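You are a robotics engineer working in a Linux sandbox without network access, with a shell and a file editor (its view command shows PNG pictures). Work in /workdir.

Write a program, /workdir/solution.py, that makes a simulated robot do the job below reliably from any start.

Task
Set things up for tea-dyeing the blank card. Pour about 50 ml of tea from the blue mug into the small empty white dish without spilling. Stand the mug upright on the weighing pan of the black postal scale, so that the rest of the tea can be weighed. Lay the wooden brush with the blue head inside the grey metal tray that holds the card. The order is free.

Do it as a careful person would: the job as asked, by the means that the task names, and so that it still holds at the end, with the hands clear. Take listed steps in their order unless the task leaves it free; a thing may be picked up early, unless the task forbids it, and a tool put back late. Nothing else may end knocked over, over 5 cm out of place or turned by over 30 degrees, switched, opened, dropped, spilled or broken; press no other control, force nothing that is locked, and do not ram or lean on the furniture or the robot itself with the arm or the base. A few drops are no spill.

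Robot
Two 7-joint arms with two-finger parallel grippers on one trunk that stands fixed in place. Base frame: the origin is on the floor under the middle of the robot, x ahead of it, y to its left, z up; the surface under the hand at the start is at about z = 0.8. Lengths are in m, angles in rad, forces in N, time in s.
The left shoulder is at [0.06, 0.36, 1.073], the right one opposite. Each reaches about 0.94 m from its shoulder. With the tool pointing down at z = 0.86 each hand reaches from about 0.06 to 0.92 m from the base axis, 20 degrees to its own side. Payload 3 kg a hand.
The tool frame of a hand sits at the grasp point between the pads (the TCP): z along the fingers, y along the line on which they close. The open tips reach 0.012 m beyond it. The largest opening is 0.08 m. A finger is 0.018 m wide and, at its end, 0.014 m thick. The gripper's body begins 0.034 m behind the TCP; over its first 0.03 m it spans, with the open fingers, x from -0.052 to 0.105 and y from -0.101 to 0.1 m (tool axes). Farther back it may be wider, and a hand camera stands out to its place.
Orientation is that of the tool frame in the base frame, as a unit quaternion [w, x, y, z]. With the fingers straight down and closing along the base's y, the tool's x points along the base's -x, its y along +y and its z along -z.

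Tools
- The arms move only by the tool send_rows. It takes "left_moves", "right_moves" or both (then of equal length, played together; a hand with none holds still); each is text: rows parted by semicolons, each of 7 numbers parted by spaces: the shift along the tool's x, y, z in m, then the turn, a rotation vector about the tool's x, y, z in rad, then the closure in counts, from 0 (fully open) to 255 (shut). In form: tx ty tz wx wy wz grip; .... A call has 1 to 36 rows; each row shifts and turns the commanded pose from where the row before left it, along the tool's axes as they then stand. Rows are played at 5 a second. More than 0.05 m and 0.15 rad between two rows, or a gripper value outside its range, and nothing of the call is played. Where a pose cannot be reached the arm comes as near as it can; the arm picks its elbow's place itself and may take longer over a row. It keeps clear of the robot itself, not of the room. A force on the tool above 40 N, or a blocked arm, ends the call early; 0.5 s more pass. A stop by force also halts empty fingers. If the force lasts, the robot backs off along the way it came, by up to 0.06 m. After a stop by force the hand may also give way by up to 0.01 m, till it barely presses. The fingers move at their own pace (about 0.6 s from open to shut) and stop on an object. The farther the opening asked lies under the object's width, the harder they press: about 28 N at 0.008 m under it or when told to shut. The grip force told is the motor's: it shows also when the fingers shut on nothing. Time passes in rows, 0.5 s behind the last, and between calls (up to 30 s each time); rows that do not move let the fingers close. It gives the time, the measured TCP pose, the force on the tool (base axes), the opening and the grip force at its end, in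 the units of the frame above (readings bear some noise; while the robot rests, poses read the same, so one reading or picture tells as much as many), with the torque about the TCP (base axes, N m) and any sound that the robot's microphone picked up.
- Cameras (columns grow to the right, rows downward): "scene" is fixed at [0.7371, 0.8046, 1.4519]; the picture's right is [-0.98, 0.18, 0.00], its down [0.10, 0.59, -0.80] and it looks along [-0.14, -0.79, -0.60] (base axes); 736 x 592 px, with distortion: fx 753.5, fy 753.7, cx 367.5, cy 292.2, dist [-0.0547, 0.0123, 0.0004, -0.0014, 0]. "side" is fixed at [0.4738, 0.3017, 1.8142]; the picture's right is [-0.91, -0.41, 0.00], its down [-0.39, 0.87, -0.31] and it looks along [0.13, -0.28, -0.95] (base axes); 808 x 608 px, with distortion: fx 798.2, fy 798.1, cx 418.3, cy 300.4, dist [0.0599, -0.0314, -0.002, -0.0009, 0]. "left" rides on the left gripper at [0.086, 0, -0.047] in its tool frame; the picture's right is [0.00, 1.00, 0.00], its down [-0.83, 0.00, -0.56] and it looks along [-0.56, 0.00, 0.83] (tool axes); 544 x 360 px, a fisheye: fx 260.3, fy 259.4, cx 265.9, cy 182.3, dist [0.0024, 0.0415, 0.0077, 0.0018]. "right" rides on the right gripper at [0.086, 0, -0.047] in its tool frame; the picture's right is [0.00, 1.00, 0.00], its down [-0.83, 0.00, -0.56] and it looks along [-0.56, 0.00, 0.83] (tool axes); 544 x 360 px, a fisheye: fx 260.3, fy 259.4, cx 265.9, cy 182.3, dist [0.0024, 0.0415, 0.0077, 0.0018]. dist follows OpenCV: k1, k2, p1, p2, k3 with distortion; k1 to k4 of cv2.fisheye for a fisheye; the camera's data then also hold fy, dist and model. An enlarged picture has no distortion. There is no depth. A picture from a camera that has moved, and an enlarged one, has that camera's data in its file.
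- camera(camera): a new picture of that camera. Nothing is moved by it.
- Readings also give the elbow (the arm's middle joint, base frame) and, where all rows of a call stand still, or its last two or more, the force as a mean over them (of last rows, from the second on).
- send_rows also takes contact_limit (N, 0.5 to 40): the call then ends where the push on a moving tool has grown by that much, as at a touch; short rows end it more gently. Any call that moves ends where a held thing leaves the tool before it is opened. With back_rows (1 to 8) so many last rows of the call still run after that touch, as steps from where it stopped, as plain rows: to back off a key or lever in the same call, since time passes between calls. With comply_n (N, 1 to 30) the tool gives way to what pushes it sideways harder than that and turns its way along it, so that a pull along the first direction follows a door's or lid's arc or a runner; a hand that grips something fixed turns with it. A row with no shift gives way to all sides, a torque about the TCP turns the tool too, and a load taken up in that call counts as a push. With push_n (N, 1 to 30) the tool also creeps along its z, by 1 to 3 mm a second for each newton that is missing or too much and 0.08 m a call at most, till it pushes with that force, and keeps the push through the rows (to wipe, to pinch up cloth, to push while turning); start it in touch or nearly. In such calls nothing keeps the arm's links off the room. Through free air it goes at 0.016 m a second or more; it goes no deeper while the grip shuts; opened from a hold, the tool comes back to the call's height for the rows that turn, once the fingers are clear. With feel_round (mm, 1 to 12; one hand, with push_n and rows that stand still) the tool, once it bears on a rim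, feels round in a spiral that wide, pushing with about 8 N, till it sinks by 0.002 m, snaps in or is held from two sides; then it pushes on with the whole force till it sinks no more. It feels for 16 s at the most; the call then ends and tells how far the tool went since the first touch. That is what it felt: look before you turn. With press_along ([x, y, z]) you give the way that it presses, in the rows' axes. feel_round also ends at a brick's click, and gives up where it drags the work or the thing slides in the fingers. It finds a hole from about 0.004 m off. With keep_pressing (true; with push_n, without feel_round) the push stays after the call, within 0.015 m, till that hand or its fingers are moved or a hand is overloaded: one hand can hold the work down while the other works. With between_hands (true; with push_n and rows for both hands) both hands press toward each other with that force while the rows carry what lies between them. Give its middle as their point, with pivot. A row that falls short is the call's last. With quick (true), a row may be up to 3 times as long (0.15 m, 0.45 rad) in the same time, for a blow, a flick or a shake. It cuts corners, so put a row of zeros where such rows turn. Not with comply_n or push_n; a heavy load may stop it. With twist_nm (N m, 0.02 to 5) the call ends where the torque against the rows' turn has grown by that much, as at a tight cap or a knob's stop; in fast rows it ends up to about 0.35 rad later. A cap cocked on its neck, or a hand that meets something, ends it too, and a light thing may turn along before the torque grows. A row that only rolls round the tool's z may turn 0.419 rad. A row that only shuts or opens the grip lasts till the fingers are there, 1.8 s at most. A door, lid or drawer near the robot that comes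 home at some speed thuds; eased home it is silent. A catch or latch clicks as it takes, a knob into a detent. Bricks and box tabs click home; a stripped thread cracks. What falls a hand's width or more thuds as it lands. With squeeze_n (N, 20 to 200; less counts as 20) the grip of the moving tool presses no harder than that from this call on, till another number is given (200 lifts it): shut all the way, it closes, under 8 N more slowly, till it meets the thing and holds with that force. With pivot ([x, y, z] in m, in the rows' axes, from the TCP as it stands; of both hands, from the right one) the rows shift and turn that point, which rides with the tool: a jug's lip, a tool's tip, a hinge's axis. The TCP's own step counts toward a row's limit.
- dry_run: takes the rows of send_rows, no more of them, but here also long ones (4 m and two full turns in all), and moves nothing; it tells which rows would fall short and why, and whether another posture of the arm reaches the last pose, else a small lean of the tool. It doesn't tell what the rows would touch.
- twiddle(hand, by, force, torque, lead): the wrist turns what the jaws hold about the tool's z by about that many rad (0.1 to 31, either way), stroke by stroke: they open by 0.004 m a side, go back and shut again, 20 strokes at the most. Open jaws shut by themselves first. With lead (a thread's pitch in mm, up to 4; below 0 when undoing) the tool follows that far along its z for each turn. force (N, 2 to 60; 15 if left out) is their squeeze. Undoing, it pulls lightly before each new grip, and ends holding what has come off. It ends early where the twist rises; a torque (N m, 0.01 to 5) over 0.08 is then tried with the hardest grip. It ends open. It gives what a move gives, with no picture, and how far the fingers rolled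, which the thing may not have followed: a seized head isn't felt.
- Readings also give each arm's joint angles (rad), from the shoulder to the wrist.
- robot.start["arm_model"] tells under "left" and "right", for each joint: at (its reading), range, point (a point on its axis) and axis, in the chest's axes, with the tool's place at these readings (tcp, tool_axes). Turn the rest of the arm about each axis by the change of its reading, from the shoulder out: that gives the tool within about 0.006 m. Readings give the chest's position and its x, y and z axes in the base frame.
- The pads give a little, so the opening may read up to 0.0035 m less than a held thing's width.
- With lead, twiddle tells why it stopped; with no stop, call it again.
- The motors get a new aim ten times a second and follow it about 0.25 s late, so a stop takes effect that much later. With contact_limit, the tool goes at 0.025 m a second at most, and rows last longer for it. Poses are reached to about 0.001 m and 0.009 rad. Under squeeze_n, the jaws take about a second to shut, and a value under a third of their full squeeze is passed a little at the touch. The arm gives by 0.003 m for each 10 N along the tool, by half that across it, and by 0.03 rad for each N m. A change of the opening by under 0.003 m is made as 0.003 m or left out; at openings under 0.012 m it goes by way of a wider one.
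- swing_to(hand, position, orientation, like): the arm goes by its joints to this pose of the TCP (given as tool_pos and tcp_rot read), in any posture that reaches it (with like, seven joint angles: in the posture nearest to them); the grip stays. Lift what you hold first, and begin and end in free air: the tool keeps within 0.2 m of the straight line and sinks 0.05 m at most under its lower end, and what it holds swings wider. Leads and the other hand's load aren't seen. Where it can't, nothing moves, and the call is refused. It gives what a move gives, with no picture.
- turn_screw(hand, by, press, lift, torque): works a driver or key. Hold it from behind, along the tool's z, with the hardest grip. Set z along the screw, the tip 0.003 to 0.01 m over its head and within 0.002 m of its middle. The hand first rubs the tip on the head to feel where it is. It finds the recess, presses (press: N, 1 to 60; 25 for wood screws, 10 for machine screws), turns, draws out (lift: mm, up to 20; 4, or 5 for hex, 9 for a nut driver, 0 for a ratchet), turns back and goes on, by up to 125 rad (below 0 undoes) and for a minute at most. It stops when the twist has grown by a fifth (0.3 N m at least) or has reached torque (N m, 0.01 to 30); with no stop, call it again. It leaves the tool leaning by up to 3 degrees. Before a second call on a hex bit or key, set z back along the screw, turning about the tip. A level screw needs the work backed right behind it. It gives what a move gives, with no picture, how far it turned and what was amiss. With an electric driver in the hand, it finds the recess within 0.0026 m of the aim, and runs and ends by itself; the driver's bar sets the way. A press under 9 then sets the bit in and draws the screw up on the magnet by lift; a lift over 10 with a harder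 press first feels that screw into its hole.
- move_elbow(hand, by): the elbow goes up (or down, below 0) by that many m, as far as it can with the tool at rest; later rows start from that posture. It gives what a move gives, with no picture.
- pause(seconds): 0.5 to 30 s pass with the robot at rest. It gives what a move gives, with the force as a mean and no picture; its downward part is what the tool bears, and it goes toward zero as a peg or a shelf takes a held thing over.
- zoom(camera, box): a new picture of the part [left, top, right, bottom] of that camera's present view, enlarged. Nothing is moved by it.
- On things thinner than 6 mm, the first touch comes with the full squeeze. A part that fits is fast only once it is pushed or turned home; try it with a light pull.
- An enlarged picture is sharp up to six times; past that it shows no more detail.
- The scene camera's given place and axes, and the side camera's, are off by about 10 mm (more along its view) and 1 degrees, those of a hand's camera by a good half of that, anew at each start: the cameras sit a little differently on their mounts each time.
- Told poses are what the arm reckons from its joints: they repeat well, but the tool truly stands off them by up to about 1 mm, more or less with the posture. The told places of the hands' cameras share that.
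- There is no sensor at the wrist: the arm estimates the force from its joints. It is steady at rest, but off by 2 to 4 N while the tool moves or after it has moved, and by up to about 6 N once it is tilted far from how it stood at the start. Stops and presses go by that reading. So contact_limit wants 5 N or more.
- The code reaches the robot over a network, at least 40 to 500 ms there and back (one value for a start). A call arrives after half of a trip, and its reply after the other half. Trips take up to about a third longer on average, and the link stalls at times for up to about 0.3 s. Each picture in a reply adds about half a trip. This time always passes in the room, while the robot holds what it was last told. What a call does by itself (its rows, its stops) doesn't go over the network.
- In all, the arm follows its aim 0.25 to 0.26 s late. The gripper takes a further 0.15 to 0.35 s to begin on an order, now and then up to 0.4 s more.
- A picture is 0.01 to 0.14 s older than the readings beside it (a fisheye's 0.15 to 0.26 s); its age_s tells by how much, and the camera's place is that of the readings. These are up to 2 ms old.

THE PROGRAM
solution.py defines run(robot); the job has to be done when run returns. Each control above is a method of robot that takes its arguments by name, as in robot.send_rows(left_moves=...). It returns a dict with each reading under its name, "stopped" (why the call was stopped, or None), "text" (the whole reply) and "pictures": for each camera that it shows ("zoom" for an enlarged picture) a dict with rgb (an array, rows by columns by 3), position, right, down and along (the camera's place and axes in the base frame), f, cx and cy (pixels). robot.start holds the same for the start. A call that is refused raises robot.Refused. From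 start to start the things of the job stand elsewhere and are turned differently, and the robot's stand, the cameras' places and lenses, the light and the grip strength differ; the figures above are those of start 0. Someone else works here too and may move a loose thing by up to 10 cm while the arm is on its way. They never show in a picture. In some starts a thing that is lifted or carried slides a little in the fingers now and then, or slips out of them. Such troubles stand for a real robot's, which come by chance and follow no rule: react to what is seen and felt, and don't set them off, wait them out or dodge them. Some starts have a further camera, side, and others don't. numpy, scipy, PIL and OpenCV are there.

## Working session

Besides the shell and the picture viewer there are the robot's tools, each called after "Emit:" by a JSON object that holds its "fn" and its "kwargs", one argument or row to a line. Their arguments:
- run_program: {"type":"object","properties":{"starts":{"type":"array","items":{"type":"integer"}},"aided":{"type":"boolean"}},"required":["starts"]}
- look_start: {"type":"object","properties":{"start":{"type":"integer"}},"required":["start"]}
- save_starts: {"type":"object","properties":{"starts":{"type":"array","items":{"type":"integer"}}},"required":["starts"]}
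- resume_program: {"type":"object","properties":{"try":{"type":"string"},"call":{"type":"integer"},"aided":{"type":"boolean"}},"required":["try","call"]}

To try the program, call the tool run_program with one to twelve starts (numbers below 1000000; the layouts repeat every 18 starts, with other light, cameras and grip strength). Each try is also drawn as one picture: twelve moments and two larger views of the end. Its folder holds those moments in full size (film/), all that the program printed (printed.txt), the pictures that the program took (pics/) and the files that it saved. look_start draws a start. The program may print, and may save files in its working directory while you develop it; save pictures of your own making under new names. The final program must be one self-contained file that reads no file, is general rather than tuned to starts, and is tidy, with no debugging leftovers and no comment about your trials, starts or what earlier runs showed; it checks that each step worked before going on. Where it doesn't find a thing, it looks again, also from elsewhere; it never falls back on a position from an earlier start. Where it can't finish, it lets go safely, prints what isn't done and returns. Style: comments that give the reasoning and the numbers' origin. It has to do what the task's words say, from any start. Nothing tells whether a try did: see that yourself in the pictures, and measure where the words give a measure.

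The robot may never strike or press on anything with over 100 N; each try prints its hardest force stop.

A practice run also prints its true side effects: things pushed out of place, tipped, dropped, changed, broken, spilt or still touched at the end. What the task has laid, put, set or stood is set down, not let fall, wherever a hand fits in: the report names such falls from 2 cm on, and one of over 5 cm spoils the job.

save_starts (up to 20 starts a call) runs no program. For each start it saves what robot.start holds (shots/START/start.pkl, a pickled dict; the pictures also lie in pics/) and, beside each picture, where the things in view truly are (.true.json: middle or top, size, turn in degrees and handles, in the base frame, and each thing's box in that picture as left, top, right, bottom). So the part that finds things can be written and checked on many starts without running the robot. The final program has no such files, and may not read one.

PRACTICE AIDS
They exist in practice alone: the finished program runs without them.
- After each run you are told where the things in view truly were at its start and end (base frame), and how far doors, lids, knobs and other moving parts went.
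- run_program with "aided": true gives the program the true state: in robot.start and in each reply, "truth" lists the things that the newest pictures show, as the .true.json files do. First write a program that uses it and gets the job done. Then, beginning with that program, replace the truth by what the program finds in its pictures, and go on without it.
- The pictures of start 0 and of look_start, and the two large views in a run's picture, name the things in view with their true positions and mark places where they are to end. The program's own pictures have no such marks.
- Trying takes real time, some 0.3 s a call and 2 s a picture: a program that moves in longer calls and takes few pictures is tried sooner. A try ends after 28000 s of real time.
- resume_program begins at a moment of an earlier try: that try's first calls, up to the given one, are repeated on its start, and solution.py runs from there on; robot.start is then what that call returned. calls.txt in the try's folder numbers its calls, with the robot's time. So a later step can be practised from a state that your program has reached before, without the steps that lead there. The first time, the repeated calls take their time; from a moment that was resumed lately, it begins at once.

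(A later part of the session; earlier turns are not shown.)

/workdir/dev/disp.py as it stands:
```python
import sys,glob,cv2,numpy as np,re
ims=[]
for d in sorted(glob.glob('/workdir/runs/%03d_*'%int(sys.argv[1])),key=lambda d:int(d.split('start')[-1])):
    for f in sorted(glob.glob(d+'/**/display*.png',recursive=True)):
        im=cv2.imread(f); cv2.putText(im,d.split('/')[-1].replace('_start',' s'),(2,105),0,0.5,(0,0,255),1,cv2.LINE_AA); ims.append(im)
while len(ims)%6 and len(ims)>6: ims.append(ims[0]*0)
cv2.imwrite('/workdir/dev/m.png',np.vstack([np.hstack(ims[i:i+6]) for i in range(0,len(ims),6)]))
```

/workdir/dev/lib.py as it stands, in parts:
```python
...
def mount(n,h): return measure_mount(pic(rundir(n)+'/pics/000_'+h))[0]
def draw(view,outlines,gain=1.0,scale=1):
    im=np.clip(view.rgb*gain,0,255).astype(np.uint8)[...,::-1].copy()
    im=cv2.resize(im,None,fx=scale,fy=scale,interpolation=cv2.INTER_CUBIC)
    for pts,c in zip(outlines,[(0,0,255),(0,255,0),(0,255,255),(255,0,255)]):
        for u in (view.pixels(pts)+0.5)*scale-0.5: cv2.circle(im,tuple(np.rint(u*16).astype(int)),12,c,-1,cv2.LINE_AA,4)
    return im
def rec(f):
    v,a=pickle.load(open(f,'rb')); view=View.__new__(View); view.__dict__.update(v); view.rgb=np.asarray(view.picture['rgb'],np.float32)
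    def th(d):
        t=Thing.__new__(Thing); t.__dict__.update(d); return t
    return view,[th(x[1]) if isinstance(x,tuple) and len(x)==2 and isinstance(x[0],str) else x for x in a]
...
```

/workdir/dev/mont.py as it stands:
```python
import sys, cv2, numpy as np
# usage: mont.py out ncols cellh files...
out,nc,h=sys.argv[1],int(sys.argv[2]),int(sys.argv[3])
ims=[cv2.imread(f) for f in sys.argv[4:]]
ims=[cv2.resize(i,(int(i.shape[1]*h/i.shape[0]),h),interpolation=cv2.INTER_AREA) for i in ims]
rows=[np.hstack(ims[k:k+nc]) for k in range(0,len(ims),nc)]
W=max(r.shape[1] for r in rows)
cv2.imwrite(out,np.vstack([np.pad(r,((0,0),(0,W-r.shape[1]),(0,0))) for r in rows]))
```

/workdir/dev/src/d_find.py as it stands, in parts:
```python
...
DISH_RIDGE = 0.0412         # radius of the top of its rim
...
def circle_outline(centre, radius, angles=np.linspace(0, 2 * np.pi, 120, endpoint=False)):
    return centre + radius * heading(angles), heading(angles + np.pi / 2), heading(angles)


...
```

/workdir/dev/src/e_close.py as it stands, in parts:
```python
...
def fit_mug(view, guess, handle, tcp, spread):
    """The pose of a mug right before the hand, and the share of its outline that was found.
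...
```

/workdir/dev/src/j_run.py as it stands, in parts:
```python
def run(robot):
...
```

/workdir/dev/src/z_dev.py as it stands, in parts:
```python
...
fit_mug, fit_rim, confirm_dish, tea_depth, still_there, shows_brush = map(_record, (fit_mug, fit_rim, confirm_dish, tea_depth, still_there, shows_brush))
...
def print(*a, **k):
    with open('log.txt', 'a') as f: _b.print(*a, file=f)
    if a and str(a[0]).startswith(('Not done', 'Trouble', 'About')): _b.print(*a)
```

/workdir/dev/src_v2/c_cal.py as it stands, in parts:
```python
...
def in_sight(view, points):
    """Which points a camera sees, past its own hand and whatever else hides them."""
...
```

```bash
cd /workdir/dev && python3 sm.py 26; cat ../runs/026_start3606/log.txt | cut -c1-170; python3 disp.py 26
```

```text
3606 d.71/1.0 S d.47/1.0 d.45/1.0 am v181.0/0.0 Pr z-6 . x am v181.0/0.0 Pr z-17 ... d.43/0.19 . x d.78/1.0 ad d.44/1.0 d.04/1.0 am! am! S-d am am v176.4/0.0 Pl MISSED z-16 . z-15 . d.83/0.68 z-11 POUR .. t0.9 x am v130.2/46.2 as Pl z-3 . t0.89 x am v130.2/46.2 as ab w24:0.0 ab ab w24:1.0 b24:0.98 x Gr(0.67)164 .. t0.91 x at laid0.0186 S-d
3610 d.59/1.0 S d.79/1.0 d.19/1.0 am v183.8/0.0 Pl z-14 ... d.47/0.22 d.84/1.0 POUR .. t0.82 x am v139.5/44.3 as ab w24:1.0 b24:1.0 x Gr(0.77)23 .... t0.78 x at laid0.0151 S-d
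3611 d.73/1.0 S d.71/1.0 d.43/1.0 am v181.0/0.0 Pl z-14 .. d.43/0.12 d.73/1.0 POUR .. t0.88 x am v133.9/47.1 as ab w24:0.0 DETOUR ab TROUBLE: S-d TROUBLE: S-d TROUBLE: S-d NOT
3612 d.66/1.0 S d.69/1.0 d.37/1.0 am v181.0/0.0 Pl z-16 ... d.74/0.62 POUR .. t0.89 x am v130.2/50.8 as ab w24:1.0 b16:1.0 x Gr(0.87)161 .. t0.72 x at laid0.0156 S-d
3613 d.83/1.0 S d.25/1.0 d.79/1.0 am v180.1/0.0 Pl z-14 ... d.43/0.15 d.72/1.0 POUR .. t0.8 x am v132.1/48.0 as ab w24:1.0 b22:1.0 x Gr(1.25)191 .... t0.89 x at laid0.0155 S-d
3614 d.62/1.0 S d.7/1.0 d.78/1.0 am v180.1/0.0 Pl z-12 ... d.43/0.18 d.78/1.0 POUR .. t0.75 x am v146.9/33.3 Pl z-12 .. d.47/0.13 d.74/1.0 d.89/0.4 POUR .. t0.75 x am v131.2/49.0 as ab w24:1.0 b15:1.0 x Gr(0.69)162 .. t0.85 x at laid0.0101 S-d
3615 d.7/1.0 S d.07/1.0 d.82/1.0 am v181.0/0.0 Pl z-17 .. d.8/0.44 POUR .. t0.86 x am v136.7/44.3 as ab w24:1.0 b24:1.0 x Gr(0.61)164 .. t0.71 x at laid0.0094 S-d
3616 d.68/1.0 S d.83/1.0 d.61/1.0 am v179.2/0.0 Pl z-4 . x am v179.2/0.0 Pl z-14 ... d.78/0.72 POUR .. t0.89 x am v126.5/52.6 as ab w24:1.0 b23:1.0 x Gr(0.71)192 x . ab w24:1.0 b24:1.0 x Gr(0.67)184 ... t0.83 x at laid0.0078 S-d
3617 d.71/1.0 S d.49/1.0 d.68/1.0 am v180.1/0.0 Pr z-16 ... d.64/0.7 POUR . t0.79 x am v130.2/49.9 as ab w24:0.0 ab ab w24:1.0 b24:1.0 x Gr(0.62)164 .. t0.87 x at laid0.0198 S-d
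dish [0.533 0.017 0.83 ] 0.71 0.39 1.0
wall 0.882 scale (0.560 0.156 0) tray (0.560 -0.160 -90) dish (0.533 0.017 0) mug (0.829 -0.002 -164) brush (0.767 -0.218 -57) ['purple(0.780 -0.418 0)', 'green(0.541 -0.
dish [0.535 0.045 0.83 ] 0.47 0.45 1.0
dish [0.528 0.018 0.83 ] 0.45 0.49 1.0
pinch right 0.85 [0.819 0.034 0.879] [ 0.38  0.1  -0.92]
again mug (array([ 0.8338, -0.0007,  0.895 ]), -160, 0.95)
rim [ 0.8311 -0.0002  0.8969] 0.99
level 0.0395 0.061
volume 181.0 poured 0.0
pinch right 0.53 [0.818 0.036 0.879] [ 0.37  0.13 -0.92]
mugfit [ 0.2 -0.8  2.2] [-0.1  0. ] 46 0.89
mugfit [ 0.3 -0.3  1.9] [-0.3  0.1] 46 0.7
pinched 0.006
mugfit [-1.5  3.  -1.7] [-3.1 -0.1] 44 0.75
  held 37.1 [-36.2  -2.7  -6.1] [-2.3  0.8] 0.0055
leg 39.7 0.0 [0.818 0.035 0.901] 0.0056
stopped right 42.8 stopped in row 11 (right hand): the force on the tool changed by as much as was asked; the commanded pose now lies on the row's line, as far along as  
set [0.8325 0.0026 0.8976] [1.5, 0.7, -1.0] 0.0055
again mug (array([0.8352, 0.0037, 0.895 ]), -160, 0.9)
rim [0.8327 0.004  0.8968] 0.99
level 0.0395 0.063
volume 181.0 poured 0.0
pinch right 0.59 [0.82  0.04  0.879] [ 0.37  0.13 -0.92]
mugfit [-0.  -0.4  2.4] [-0.1 -0. ] 46 0.89
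mugfit [ 0.  -0.2  1.7] [-0.3  0.3] 47 0.79
pinched 0.0061
mugfit [-1.9  4.9 -0.3] [-3.2  0.9] 47 0.79
  held 63.5 [-36.7  -4.8 -17.1] [-3.6 -1.5] 0.006
leg 68.2 0.125 [0.696 0.065 0.898] 0.006
mugfit [-0.6 -1.8 -0.4] [1.2 0.2] 39 0.85
  held 68.2 [-36.1  -3.  -16.7] [0.3 1. ] 0.006
leg 72.0 0.125 [0.574 0.09  0.921] 0.0062
mugfit [0.6 0.9 1.1] [-0.8  1.3] 43 0.79
  held 72.0 [-36.7  -4.  -15.8] [-3.5  3.6] 0.0062
leg 75.9 0.125 [0.449 0.114 0.923] 0.0062
mugfit [-0.1 -0.2 -0.3] [-1.6  0.1] 43 0.79
  held 75.9 [-36.6  -3.7 -15.5] [-0.1  0.3] 0.0062
dish [0.53  0.015 0.83 ] 0.43 0.29 0.19
leg 79.7 0.0 [0.45  0.114 0.923] 0.0062
stopped right 84.4 stopped in row 19 (right hand): the force on the tool changed by as much as was asked; the commanded pose now lies on the row's line, as far along as  
set [0.4749 0.0887 0.914 ] [-0.9, 1.0, -2.0] 0.0062
dish [0.53  0.019 0.83 ] 0.78 0.36 1.0
again dish (array([0.53 , 0.019, 0.83 ]), 0, 0.78)
dish [0.53 0.03 0.83] 0.44 0.29 1.0
dish [0.498 0.018 0.83 ] 0.04 0.04 1.0
again mug None
again mug None
wall 0.882 scale (0.562 0.156 -180) tray (0.560 -0.158 -90) dish None mug (0.479 0.085 -136) brush (0.767 -0.219 -57) ['purple(0.779 -0.413 0)', 'green(0.541 -0.348 0)', 
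pinch left 0.22 [0.486 0.047 0.897] [ 0.1   0.02 -1.  ]
again mug (array([0.4724, 0.0793, 0.913 ]), -136, 0.76)
rim [0.4778 0.0819 0.9137] 0.43
again mug (array([0.4818, 0.0841, 0.913 ]), -140, 0.88)
rim [0.4773 0.0811 0.9149] 0.55
level 0.0408 0.073
volume 176.4 poured 0.0
pinch left 0.17 [0.481 0.043 0.897] [ 0.1   0.01 -1.  ]
mugfit [ 0.9 -0.2 -0.8] [ 0.1 -1. ] 46 0.7
mugfit [3.2 0.4 1.3] [ 0.  -0.1] 25 0.8
pinched 0.0062
missed left 138.3 [0.481 0.043 0.912] [-0.0006 -0.0004 -0.0035 -0.012   0.0015  0.0026] t: 138.3
left_tool_pos: [0.4804, 0.0433, 0.9082]
left_tcp_rot: [0.052, -0.044, 0.998, -0.002]
left_wrist_force: [-2.4, 0.8, -5.8]
left_moment: [-0.22, -0.18, -0.1]
left_grip_width: 0.0059
left_grip_fo
mugfit [-1.3 -0.6 -0.1] [1.4 1.3] 30 0.8
  held 138.3 [-36.9   0.6 -16.2] [-2.  -0.6] 0.0059
leg 142.5 0.099 [ 0.466 -0.024  0.923] 0.0059
mugfit [-0.1  0.4  0.4] [-0.2  0.3] 29 0.79
  held 142.5 [-36.8   0.2 -14.6] [-0.1  0.1] 0.0059
leg 145.9 0.099 [ 0.453 -0.086  0.923] 0.0059
mugfit [-0.  -0.8 -0.2] [0.4 0.1] 29 0.79
  held 145.9 [-36.8   1.  -14.4] [-0.1  0.3] 0.0059
dish [0.529 0.015 0.83 ] 0.83 0.43 0.68
mugfit [-0.3  0.5 -1.5] [ 0.5 -0.6] 33 0.82
  held 151.9 [-36.5   0.5 -10.9] [-38.9  -1. ] 0.0055
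pour 151.9 [43.6 62.1]
mugfit [0.2 1.  1.5] [-1.4  0.1] 36 0.86
  held 162.2 [-36.7  -0.5 -10.4] [ 0.1 -1.4] 0.0047
leg 166.7 0.114 [0.492 0.019 0.928] 0.0047
mugfit [-0.3 -0.3  1.5] [-1.5 -0. ] 37 0.84
  held 166.7 [-36.4  -0.2  -9.9] [0.3 0.7] 0.0047
leg 170.2 0.114 [0.53  0.123 0.915] 0.0047
mugfit [-0.3  0.1  0.3] [-0.2  0.1] 36 0.83
  held 170.2 [-36.2  -0.2 -10.2] [-0.5 -0.2] 0.0047
there [0.002 0.    0.   ] 0.9 [0.002 0.    0.   ] 0.9
stopped left 174.2 stopped in row 10 (left hand): the force on the tool changed by as much as was asked; the commanded pose now lies on the row's line, as far along as t 
set [0.5433 0.1556 0.914 ] [-0.5, -0.6, -2.5] 0.0047
again mug (array([0.5447, 0.1534, 0.913 ]), -176, 0.81)
rim [0.5459 0.1555 0.9137] 0.95
level 0.0533 0.054
volume 130.2 poured 46.2
again scale (array([0.562, 0.156, 0.818]), 0, 0.7)
pinch left 0.16 [0.546 0.117 0.897] [ 0.1  0.  -1. ]
mugfit [0.6 1.2 0.7] [-0.   0.3] 46 0.89
mugfit [0.5 1.7 0.4] [-0. -0.] 26 0.88
pinched 0.0048
mugfit [-1.4  0.4 -0.8] [-0.  -1.6] 41 0.95
  held 199.4 [-37.   -0.2  -2.7] [-0.7 -0.1] 0.0086
leg 203.3 0.082 [0.567 0.122 0.922] 0.0046
mugfit [ 0.  -0.8 -0.6] [1.2 0.6] 41 0.9
  held 203.3 [-37.    0.5  -2.1] [-2.8 -0.5] 0.0046
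there [0.    0.002 0.   ] 0.89 [0.    0.002 0.   ] 0.89
stopped left 207.1 stopped in row 9 (left hand): the force on the tool changed by as much as was asked; the commanded pose now lies on the row's line, as far along as th 
set [0.5809 0.156  0.9138] [-0.9, 0.7, -3.5] 0.0046
again mug (array([0.5815, 0.1558, 0.913 ]), 160, 0.92)
rim [0.5825 0.1527 0.9135] 0.93
level 0.0533 0.053
volume 130.2 poured 46.2
again scale (array([0.562, 0.156, 0.818]), 0, 0.78)
grasp right 1.06 [ 0.759 -0.206  0.812] yaw -57 pitch 0.0 0.042
again brush (array([ 0.7636, -0.2139,  0.808 ]), -57, 1.87)
grasp right 0.66 [ 0.755 -0.201  0.812] yaw -57 pitch 0.0 0.042
shows wood 24 0.0
again brush (array([ 0.7537, -0.114 ,  0.808 ]), -56, 1.87)
grasp right 0.74 [ 0.745 -0.101  0.812] yaw -56 pitch 0.0 0.042
again brush (array([ 0.7542, -0.1156,  0.808 ]), -57, 1.84)
grasp right 0.67 [ 0.746 -0.103  0.812] yaw -57 pitch 0.0 0.042
shows wood 24 1.0
shows blue 24 0.98
stopped right 264.6 stopped in row 8 (right hand): the force on the tool changed by as much as was asked; the commanded pose now lies on the row's line, as far along as t
touch [ 0.0006 -0.0001  0.0004] [-0.9, 0.1, -0.3]
shut 0.0164
leg 272.9 0.101 [ 0.649 -0.124  0.839] 0.0164
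leg 275.4 0.101 [ 0.554 -0.144  0.839] 0.0164
there [ 0.    -0.004  0.   ] 0.91 [ 0.    -0.004  0.   ] 0.91
stopped right 281.2 stopped in row 18 (right hand): the force on the tool changed by as much as was asked; the commanded pose now lies on the row's line, as far along as 
lay [ 0.5541 -0.144   0.8162] 0.0164 [0.5, 0.4, 0.2]
again tray (array([ 0.556, -0.16 ,  0.814]), -90, 0.85)
laid [ 0.5616 -0.1566  0.808 ] -66 0.0186
wall 0.882 scale (0.560 0.156 0) tray (0.560 -0.168 -90) dish None mug (0.578 0.155 160) brush (0.563 -0.157 -66) ['purple(0.779 -0.413 0)', 'green(0.540 -0.348 0)', 'red
```

View /workdir/dev/m.png

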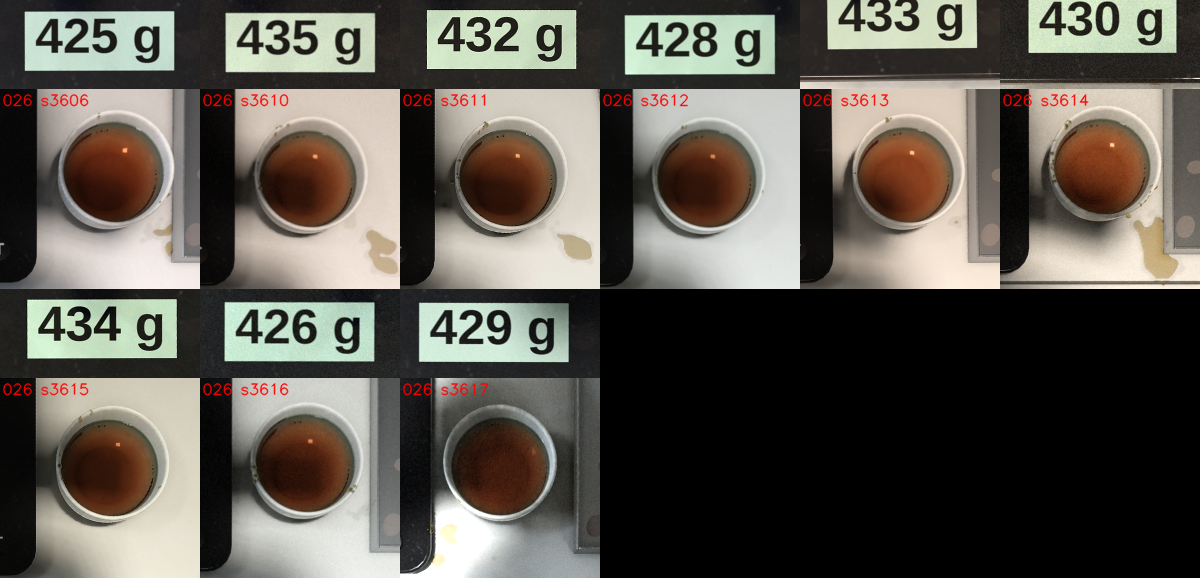

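```bash
cd /workdir/dev
grep -n -B8 -A6 '^pour' ../runs/026_start3614/log.txt | cut -c1-120 | head -24; for s in 3610 3611 3612 3613 3615 3616 3617; do grep -B1 -A2 '^pour' ../runs/026_start$s/log.txt | grep held | cut -c1-100; done; ls ../runs/026_start3617 ../runs/026_start3617/film | head -60 | tr '\n' ' '; sed -n 20,45p ../runs/026_start3617/calls.txt | cut -c1-150; ls exp; cat x.sh
```

```text
21-  held 39.1 [-38.1   0.3 -11.5] [ 0.1 -0.4] 0.006
22-leg 42.6 0.132 [ 0.447 -0.073  0.926] 0.006
23-mugfit [ 0.4 -0.7  0. ] [0.1 1.8] 52 0.73
24-  held 42.6 [-38.4   1.  -11.5] [0.4 0.2] 0.006
25-dish [0.521 0.029 0.83 ] 0.43 0.26 0.18
26-dish [0.522 0.033 0.83 ] 0.78 0.26 1.0
27-mugfit [-0.6 -0.4 -0.3] [ 1.5 -0.5] 51 0.78
28-  held 48.6 [-37.8   1.4 -11.2] [-37.   -0.3] 0.0056
29:pour 48.6 [42.7 61.4]
30-mugfit [ 0.  -0.  -0.2] [0.4 1. ] 51 0.8
31-  held 58.7 [-37.8   1.4 -11. ] [-0.8 -1.8] 0.0058
32-leg 62.6 0.12 [0.502 0.032 0.927] 0.0058
33-mugfit [-0.1  0.3  0.1] [-0.   0.1] 51 0.88
34-  held 62.6 [-37.8   1.2 -11.2] [0.2 0.2] 0.0058
35-leg 65.7 0.12 [0.557 0.135 0.915] 0.0058
--
54-leg 95.0 0.121 [ 0.446 -0.078  0.918] 0.0053
55-mugfit [0.  0.3 0.1] [ 1.8 -0.1] 53 0.81
56-  held 95.0 [-36.9  -2.3 -12.7] [ 0.2 -0.5] 0.0053
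57-dish [0.523 0.031 0.83 ] 0.47 0.41 0.13
58-dish [0.522 0.032 0.83 ] 0.74 0.81 1.0
59-dish [0.516 0.029 0.83 ] 0.89 0.63 0.4
60-mugfit [-0.4 -0.2 -0.5] [-0.2 -1.9] 53 0.87
61-  held 101.9 [-36.5  -2.1 -12.2] [-43.8   0.2] 0.0053
  held 42.1 [-37.3   1.6 -14.6] [-37.8  -0.3] 0.005
  held 51.1 [-36.9   0.9 -14.8] [-0.4  0. ] 0.005
  held 45.2 [-36.9   2.9 -15.1] [-38.1  -0.8] 0.0049
  held 55.0 [-37.    3.3 -14.6] [-0.3  0.1] 0.0049
  held 46.6 [-36.6   0.3 -16.6] [-38.3  -0.3] 0.0053
  held 56.1 [-36.6   0.2 -16.7] [-0.2  0.2] 0.0053
  held 43.7 [-37.    3.1 -13.7] [-38.1  -0.6] 0.0048
  held 52.9 [-37.3   2.1 -13.5] [ 0. -0.] 0.0048
  held 36.7 [-36.7   2.1 -16.7] [-38.3  -0.1] 0.0056
  held 45.6 [-36.4   1.1 -15.8] [ 0.9 -2.9] 0.0054
  held 63.4 [-36.5   2.6 -14.6] [-39.   -0.1] 0.0059
  held 72.7 [-36.    3.  -14.9] [-0.1 -0.1] 0.0059
  held 47.6 [-37.5  -2.3 -16.5] [-38.1   1. ] 0.0059
  held 57.2 [-37.6  -2.4 -16.2] [-0.5 -0.2] 0.0059
../runs/026_start3617: calls.txt display1.png film film.png log.txt pics printed.txt rec01_confirm_dish.pkl rec02_confirm_dish.pkl rec03_confirm_dish.pkl rec04_fit_rim.pkl rec05_tea_depth.pkl rec06_fit_mug.pkl rec07_fit_mug.pkl rec08_fit_mug.pkl rec09_fit_mug.pkl rec10_fit_mug.pkl rec11_fit_mug.pkl rec12_confirm_dish.pkl rec13_fit_mug.pkl rec14_fit_mug.pkl rec15_fit_mug.pkl rec16_still_there.pkl rec17_fit_rim.pkl rec18_tea_depth.pkl rec19_shows_brush.pkl rec20_shows_brush.pkl rec21_still_there.pkl solution.py  ../runs/026_start3617/film: 00_0s.png 01_17s.png 02_29s.png 03_43s.png 04_54s.png 05_66s.png 06_78s.png 07_91s.png 08_104s.png 09_119s.png 10_132s.png 11_146s.png 20 32.8 s send_rows
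21 33.0 s camera
22 33.5 s dry_run
23 36.3 s send_rows
24 36.5 s camera
25 39.5 s send_rows
26 39.8 s camera
27 42.7 s send_rows
28 43.0 s camera
29 43.4 s zoom
30 47.6 s send_rows
31 47.9 s camera
32 53.7 s send_rows
33 57.2 s send_rows
34 57.4 s camera
35 57.9 s dry_run
36 60.9 s send_rows
37 61.1 s camera
38 64.6 s send_rows
39 66.1 s send_rows
40 68.1 s send_rows
41 69.7 s send_rows
42 70.0 s dry_run
43 72.3 s send_rows
44 72.6 s camera
45 73.1 s zoom
keys.py
pour2.py
pourexp.py
slip1.py
slip2.py
slip3.py
slip4.py
#!/bin/bash
cd /workdir/dev; cat src/[a-z]_*.py exp/$1.py > /workdir/solution.py; shift; for l in "$@"; do echo "$l" >> /workdir/solution.py; done
```

```bash
cd /workdir/dev && cat lib.py; cat > t9.py <<'EOF'
from lib import *
import glob,re,pickle
disp={3606:425,3610:435,3611:432,3612:428,3613:433,3614:446,3615:434,3616:426,3617:429}
for d in sorted(glob.glob('/workdir/runs/026_*'))+sorted(glob.glob('/workdir/runs/025_*')):
    s=int(d.split('start')[-1]); out=[]
    for f in sorted(glob.glob(d+'/rec*_fit_mug.pkl'))[:12]:
        v,a=rec(f)
        guess,handle,tcp,spread=a
        standing=spread[0]>0.003
        sp=(0.006,0.006,0.001,0.1,0.1) if standing else S.HELD_SPREAD
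        if standing:
            g,_=S.fit_mug(v,guess,handle,tcp,S.STANDING_SPREAD)
        else: g=guess
        p,fo=S.fit_mug(v,g,handle,tcp,sp)
        tilt=np.degrees(np.arctan2(-p[2,0],p[2,2]))
        out.append(('s' if standing else '')+'%.1f'%tilt)
        if tilt>30: break
    L=open(d+'/log.txt').read()
    vol=re.findall(r'poured ([\d.]+)',L); pours=re.findall(r'pour [\d.]+ \[([\d. ]+)\]',L)
    print(s,' '.join(out),'|',pours[0],[x for x in vol if x!='0.0'][0],480-disp.get(s,480), 'mount', np.round(np.r_[v.mount[:3]*1000,np.degrees(v.mount[3:])],1))
EOF
python3 t9.py 2>&1 | grep -v '^mugfit' | tail -20
```

```text
import glob, json, os, re, sys, pickle
for _f in sorted(glob.glob('/workdir/dev/src/[a-z]_*.py')): exec(open(_f).read())
np.set_printoptions(precision=4, suppress=True, linewidth=200)
def pic(f):
    f=f[:-4] if f.endswith('.png') else f
    p=json.load(open(f+'.json')); p['rgb']=cv2.imread(f+'.png')[...,::-1].copy()
    return p
def rundir(n): return glob.glob('/workdir/runs/%03d_*'%n)[0]
def pics(n): return sorted(glob.glob(rundir(n)+'/pics/*.png'))
def mount(n,h): return measure_mount(pic(rundir(n)+'/pics/000_'+h))[0]
def draw(view,outlines,gain=1.0,scale=1):
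    im=np.clip(view.rgb*gain,0,255).astype(np.uint8)[...,::-1].copy()
    im=cv2.resize(im,None,fx=scale,fy=scale,interpolation=cv2.INTER_CUBIC)
    for pts,c in zip(outlines,[(0,0,255),(0,255,0),(0,255,255),(255,0,255)]):
        for u in (view.pixels(pts)+0.5)*scale-0.5: cv2.circle(im,tuple(np.rint(u*16).astype(int)),12,c,-1,cv2.LINE_AA,4)
    return im
def rec(f):
    v,a=pickle.load(open(f,'rb')); view=View.__new__(View); view.__dict__.update(v); view.rgb=np.asarray(view.picture['rgb'],np.float32)
    def th(d):
        t=Thing.__new__(Thing); t.__dict__.update(d); return t
    return view,[th(x[1]) if isinstance(x,tuple) and len(x)==2 and isinstance(x[0],str) else x for x in a]
def recs(n,name=''): return sorted(glob.glob(rundir(n)+'/**/rec*%s.pkl'%name,recursive=True))
Traceback (most recent call last):
  File "/workdir/dev/t9.py", line 12, in <module>
    g,_=S.fit_mug(v,guess,handle,tcp,S.STANDING_SPREAD)
        ^
NameError: name 'S' is not defined. Did you mean: 's'?
```

```bash
cd /workdir/dev && sed -i 's/S\.\(fit_mug\|STANDING\|HELD\)/\1/g' t9.py && python3 t9.py 2>&1 | tail -20; rm -f log.txt
```

```text
(no output)
```

```bash
cd /workdir/dev && sed -i 's/^    print(s,/    sys.stdout.write("");__import__("builtins").print(s,/' t9.py && echo 'import builtins; P=builtins.print' >> lib.py && python3 t9.py 2>&1 | tail -20; rm -f log.txt
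```

```text
3606 s-0.1 s0.3 2.3 s-0.1 s0.7 3.6 -0.3 3.5 0.1 s-2.2 s-1.6 2.0 | 43.6 62.1 46.2 55 mount [  2.  -11.9  10.    0.2   0.3   0.2]
3610 s0.2 s0.6 1.6 0.0 0.3 -0.2 41.3 | 41.8 60.8 44.3 45 mount [-0.6  4.5 -6.3 -0.   0.   0.1]
3611 s0.4 s0.6 2.1 0.1 -0.0 41.7 | 42.5 61.2 47.1 48 mount [-2.8 -1.1 -1.7  0.3  0.1  0.4]
3612 s0.0 s0.2 1.4 0.7 -0.7 0.4 42.0 | 42.5 61.2 50.8 52 mount [-5.5  1.3  1.7 -0.2 -0.3 -0.3]
3613 s-0.0 s0.3 3.1 0.0 0.3 0.2 41.7 | 42.7 61.4 48.0 47 mount [ -5.2   1.3 -13.   -0.    0.    0.2]
3614 s-0.1 s0.6 6.2 1.2 -0.1 -0.4 40.2 | 42.7 61.4 33.3 34 mount [-6.1  7.1  1.7 -0.2 -0.2 -0.2]
3615 s0.0 s-0.2 3.5 -0.0 -0.0 41.9 | 42.5 61.2 44.3 46 mount [-0.1 -0.1 -4.6  0.1  0.3  0.3]
3616 s-0.2 s-0.1 1.1 s-0.3 s-0.4 1.6 -0.2 -0.1 0.1 42.9 | 42.9 61.6 52.6 54 mount [-3.7  3.3 -9.9 -0.1  0.2  0.4]
3617 s0.2 s0.5 1.8 0.3 0.0 0.4 41.7 | 42.7 61.4 49.9 51 mount [ 3.9 -7.2 -0.4  0.3 -0.  -0. ]
3600 s0.2 s-0.3 1.7 -0.6 0.3 0.4 42.4 | 42.7 61.8 50.8 0 mount [-3.7 -0.3  2.2  0.1  0.1  0.3]
3601 s0.1 s-0.1 3.7 -0.4 0.1 -0.2 42.2 | 42.5 61.7 50.8 0 mount [ 0.2 -3.3  4.1  0.1  0.1  0.3]
3602 s0.2 s0.3 2.1 -2.3 s0.4 s0.2 2.2 0.1 0.0 42.2 | 42.5 61.7 50.8 0 mount [-3.5  5.3  4.9  0.2 -0.  -0. ]
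3603 s0.2 s0.4 2.2 -0.4 0.2 42.0 | 42.5 61.7 51.7 0 mount [-0.3  4.  -6.4 -0.1 -0.   0.1]
3604 s-0.3 s0.7 2.0 -0.3 -0.3 0.1 0.1 42.0 | 42.7 61.8 57.3 0 mount [ 1.7  5.   8.1 -0.2 -0.2 -0.5]
3605 s-0.4 s-0.2 2.2 -0.3 0.1 0.7 41.3 | 42.  61.4 48.0 0 mount [ 3.1  2.6  5.4  0.2 -0.1  0.1]
3607 s0.4 s0.5 2.8 -0.4 0.3 1.2 40.9 | 42.7 61.8 50.8 0 mount [ 1.3 -1.4 -4.1 -0.1 -0.  -0.1]
3608 s0.0 s-0.1 1.4 0.0 0.1 -0.1 42.6 | 43.1 62.2 57.3 0 mount [ 0.9  2.  -6.2 -0.2 -0.3 -0.7]
3609 s0.4 s0.6 3.1 -0.1 -0.1 0.4 41.8 | 42.2 61.5 49.0 0 mount [ 2.5 -1.2  8.2  0.  -0.1 -0.1]
```

View /workdir/runs/026_start3617/film/04_54s.png

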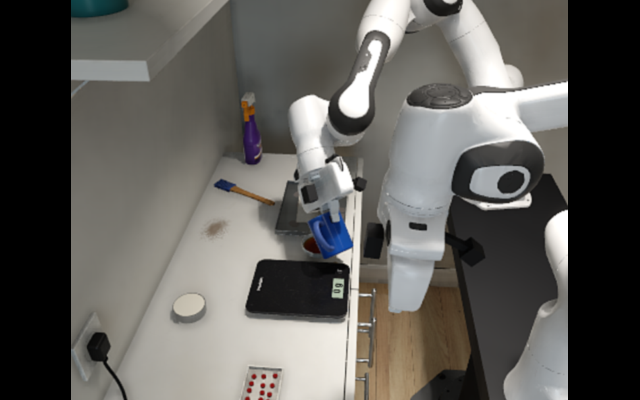

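```bash
cd /workdir/dev && cat exp/pour2.py exp/keys.py | cut -c1-200 | head -60
```

```text
KEYS={(0.4976, 0.2276, 1.109): 0, (0.4804, 0.1953, 1.1557): 1, (0.6098, 0.2035, 1.1533): 2, (0.5306, 0.2347, 1.0707): 3, (0.5634, 0.1819, 1.0781): 4, (0.5282, 0.2735, 1.1609): 5, (0.5693, 0.2385, 1.07
_run=run
def run(robot):
    global pouring_course
    n=KEYS[tuple(robot.start['left_tool_pos'])]
    onset,rate,lag,back,lead0,lead1,lead2=VAR[n]
    def pouring_course(volume, amount):
        rows=max(round((amount+lag-onset[-1])/rate),1)
        forth=np.r_[onset[:-1],np.linspace(onset[-1],amount+lag,rows+1)]
        b=amount+lag-np.array(back)
        leads=np.r_[np.interp(forth,[10,35],[lead0,lead1]),np.full(len(b),lead2)]
        return list(zip(tilt_holding(volume-np.r_[forth,b]),leads))
    DEVOPT.update(display=True,skip='BrushJob')
    _run(robot)
A=([-30,-22,-8,9,22,28],3.5,22,[8,28,52,72,84,88],0.014,0.012,0.012)
B=([-30,-22,-6,12,27,35],5.0,26,[9,30,56,76,88,92],0.008,0.006,0.008)
C=([-30,-20,-2,18,34,44],7.0,30,[10,32,60,80,92,96],0.002,0.0,0.004)
VAR={2:A,20:B,38:C,7:A,25:B,43:C}
KEYS={(0.4976, 0.2276, 1.109): 0, (0.4804, 0.1953, 1.1557): 1, (0.6098, 0.2035, 1.1533): 2, (0.5306, 0.2347, 1.0707): 3, (0.5634, 0.1819, 1.0781): 4, (0.5282, 0.2735, 1.1609): 5, (0.5693, 0.2385, 1.07
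```

```bash
cd /workdir/runs && for d in 00[3-9]_* 01[0-3]_*; do echo $d $(ls $d/pics | grep png | tr '\n' ' ' | sed 's/.png//g' | cut -c1-200); done; cat ../dev/e6.py | head -40
```

```text
003_start0 000_left 000_right 000_scene 000_side 006_zoom 007_left 010_left 012_zoom 013_left 020_zoom 021_left 028_zoom 029_left 032_zoom 033_left 035_zoom 036_left 039_zoom 040_left 042_zoom 043_left 045_zoom
004_start0 000_left 000_right 000_scene 000_side 012_right 013_zoom 016_zoom 017_zoom 018_zoom 019_zoom 020_zoom 021_zoom 023_zoom 033_zoom
005_start0 015_right 016_zoom 018_zoom 019_zoom 020_zoom 021_zoom 022_zoom 023_zoom 026_zoom 036_scene 037_zoom
006_start0 016_right 019_zoom 029_left 030_zoom 032_zoom
007_start0 016_right 019_zoom 029_left 030_zoom 032_zoom
008_start18 000_left 000_right 000_scene 000_side 006_right 007_zoom 010_right 011_zoom 015_right 016_zoom 018_right 019_zoom 020_zoom
011_start1 000_left 000_right 000_scene 000_side 003_left 004_right 005_zoom 012_left 013_zoom 017_left 018_zoom 022_left 023_zoom 028_left 029_zoom 033_left 034_zoom 039_left 040_zoom
012_start1 000_left 000_right 000_scene 000_side 003_left 004_right 005_zoom 012_left 013_zoom 016_left 019_left 022_left 026_left 029_left 033_left 034_right 035_zoom 041_left 044_left 048_left 049_right 050_zo
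013_start1 000_left 000_right 000_scene 000_side 003_left 004_right 005_zoom 012_left 013_zoom 016_left 019_left 022_left 026_left 029_left 033_left 043_left 044_zoom 048_left 049_zoom 056_left 057_zoom 064_left
OFF=0.021
def run(robot):
    b=Bot(robot); b.grip['left']=255
    d=np.array([0.579,0.077,0.815]); pan=np.array([0.676,0.27,0.818])
    R0=tool(0,0.15)
    lip0=np.array([0,0.037+0.038,0.012])
    def pose(th,lip):
        T=Rv([-th,0,0]); return lip-T@lip0,T@R0
    lip=np.array([d[0],d[1]+OFF,0.94])
    b.move('left',*pose(0,lip),step=0.015)
    def tilt(angles):
        ps=[]
        for t in angles:
            t,o=t if isinstance(t,tuple) else (t,OFF)
            lip[1]=d[1]+o; th=np.radians(t); lip[2]=0.836+min(0.095*np.cos(th),(0.041+o)/max(np.tan(th),1e-3))
            ps.append(pose(th,lip.copy()))
        return ps
    b.play('left',tilt(np.linspace(0,42,17)[1:]))
    b.move('right',[d[0]-0.15,d[1]-0.005,0.925],tool(0,0.85))
    pic=robot.camera(camera='right')['pictures']['right']
    t0=b.last['t']
    b.play('left',tilt([43.5,45,46.5,48]+[(t,np.interp(t,[51,56],[0.021,0.016])) for t in np.arange(48.7,59.3,0.7)]+[(59.2,.016),(58,.016),(55.5,.0155),(52,.015),(48,.015),(44,.015),(41,.015),(40,.015)]))
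    print(b.last['t']-t0)
    b.save('z',zoom_at(b,'right',pic,d+[0,-0.005,0.03],0.075))
    b.move('right',[0.42,-0.25,1.05],tool(0,0.5))
    b.play('left',tilt(np.linspace(40,0,13)[1:]))
    g2=np.array([pan[0],pan[1]-0.037,0.883+0.018])
    b.move('left',g2+[0,0,0.03],R0,step=0.015)
    b.move('left',g2,R0,step=0.005)
    b.setgrip('left',150)
    b.move('left',g2+[0,0,0.08],R0)
    b.move('left',[0.6,0.15,1.02],tool(0,-0.3))
    pic=robot.camera(camera='left')['pictures']['left']
    b.save('z',zoom_at(b,'left',pic,d,0.09))
    b.save('z',zoom_at(b,'left',pic,[0.572,0.27,0.818],0.05))
```

```bash
cd /workdir/dev && python3 mont.py m.png 4 280 ../runs/005_start0/pics/{018,019,020,021,022,023,026}_zoom.png ../runs/006_start0/pics/019_zoom.png
```

```text
(no output)
```

View /workdir/dev/m.png

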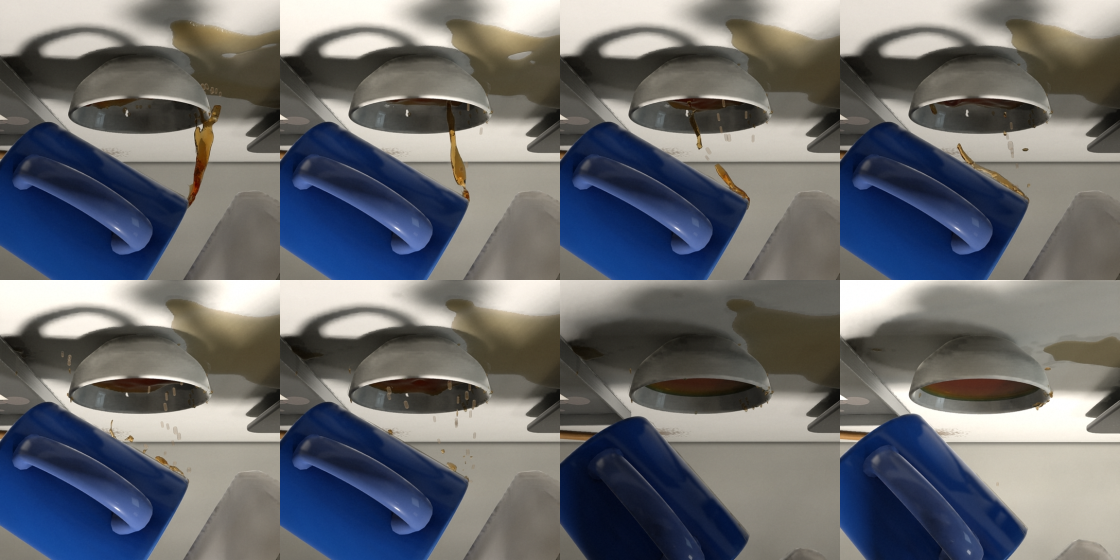

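```bash
cd /workdir/dev && ls -d ../runs/0{16,17,18,19,20,21,22,23}_* | xargs -n1 basename | tr '\n' ' '; cat disp.py; for d in ../runs/0{16,17,18,19,20,21,22,23}_*; do grep -q '^VAR' $d/solution.py 2>/dev/null && echo $d $(ls $d | grep display); done
```

```text
016_start1806 017_start1806 018_start1806 019_start1806 020_start1806 021_start1806 021_start3 022_start2 022_start20 022_start38 023_start1806 023_start38 import sys,glob,cv2,numpy as np,re
ims=[]
for d in sorted(glob.glob('/workdir/runs/%03d_*'%int(sys.argv[1])),key=lambda d:int(d.split('start')[-1])):
    for f in sorted(glob.glob(d+'/**/display*.png',recursive=True)):
        im=cv2.imread(f); cv2.putText(im,d.split('/')[-1].replace('_start',' s'),(2,105),0,0.5,(0,0,255),1,cv2.LINE_AA); ims.append(im)
while len(ims)%6 and len(ims)>6: ims.append(ims[0]*0)
cv2.imwrite('/workdir/dev/m.png',np.vstack([np.hstack(ims[i:i+6]) for i in range(0,len(ims),6)]))
../runs/022_start2 display1.png
../runs/022_start20 display1.png
../runs/022_start38 display1.png
```

```bash
cd /workdir/dev && python3 disp.py 22
```

```text
(no output)
```

View /workdir/dev/m.png

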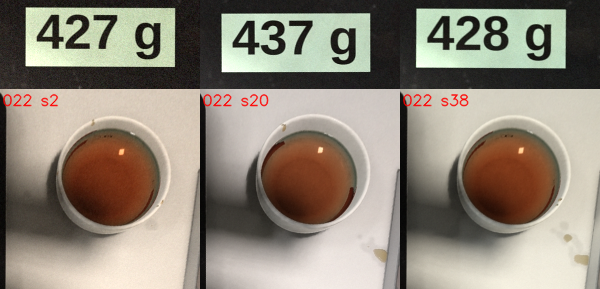

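```bash
cd /workdir/dev && cat > t10.py <<'EOF'
from lib import *
ims=[]
for f in sorted(glob.glob('/workdir/runs/026_start3606/rec*confirm_dish.pkl'))[1:4]+sorted(glob.glob('/workdir/runs/026_start3606/rec*confirm_dish.pkl'))[5:7]:
    v,a=rec(f); im=draw(v,[circle_outline(np.array([0.53,0.018,0.83]),DISH_RIDGE)[0][::4]]); ims.append(cv2.resize(im,(240,240)))
for s in (3610,3611,3613,3614,3617):
    fs=sorted(glob.glob('/workdir/runs/026_start%d/rec*fit_mug.pkl'%s))
    for f in fs:
        v,a=rec(f)
        if a[0][2,2]<0.9:
            d=rec(sorted(glob.glob('/workdir/runs/026_start%d/rec*confirm_dish.pkl'%s))[0])[1][0].place
            o=circle_outline(d,DISH_RIDGE)[0]
            P(s,in_sight(v,o).mean())
            ims.append(cv2.resize(draw(v,[o[::4]]),(240,160),interpolation=cv2.INTER_AREA)); break
cv2.imwrite('m.png',np.vstack([np.hstack(ims[:5]),np.hstack(ims[5:])]))
EOF
python3 t10.py
```

```text
3610 0.4583333333333333
3611 0.3416666666666667
3613 0.4
3614 0.10833333333333334
3617 0.43333333333333335
```

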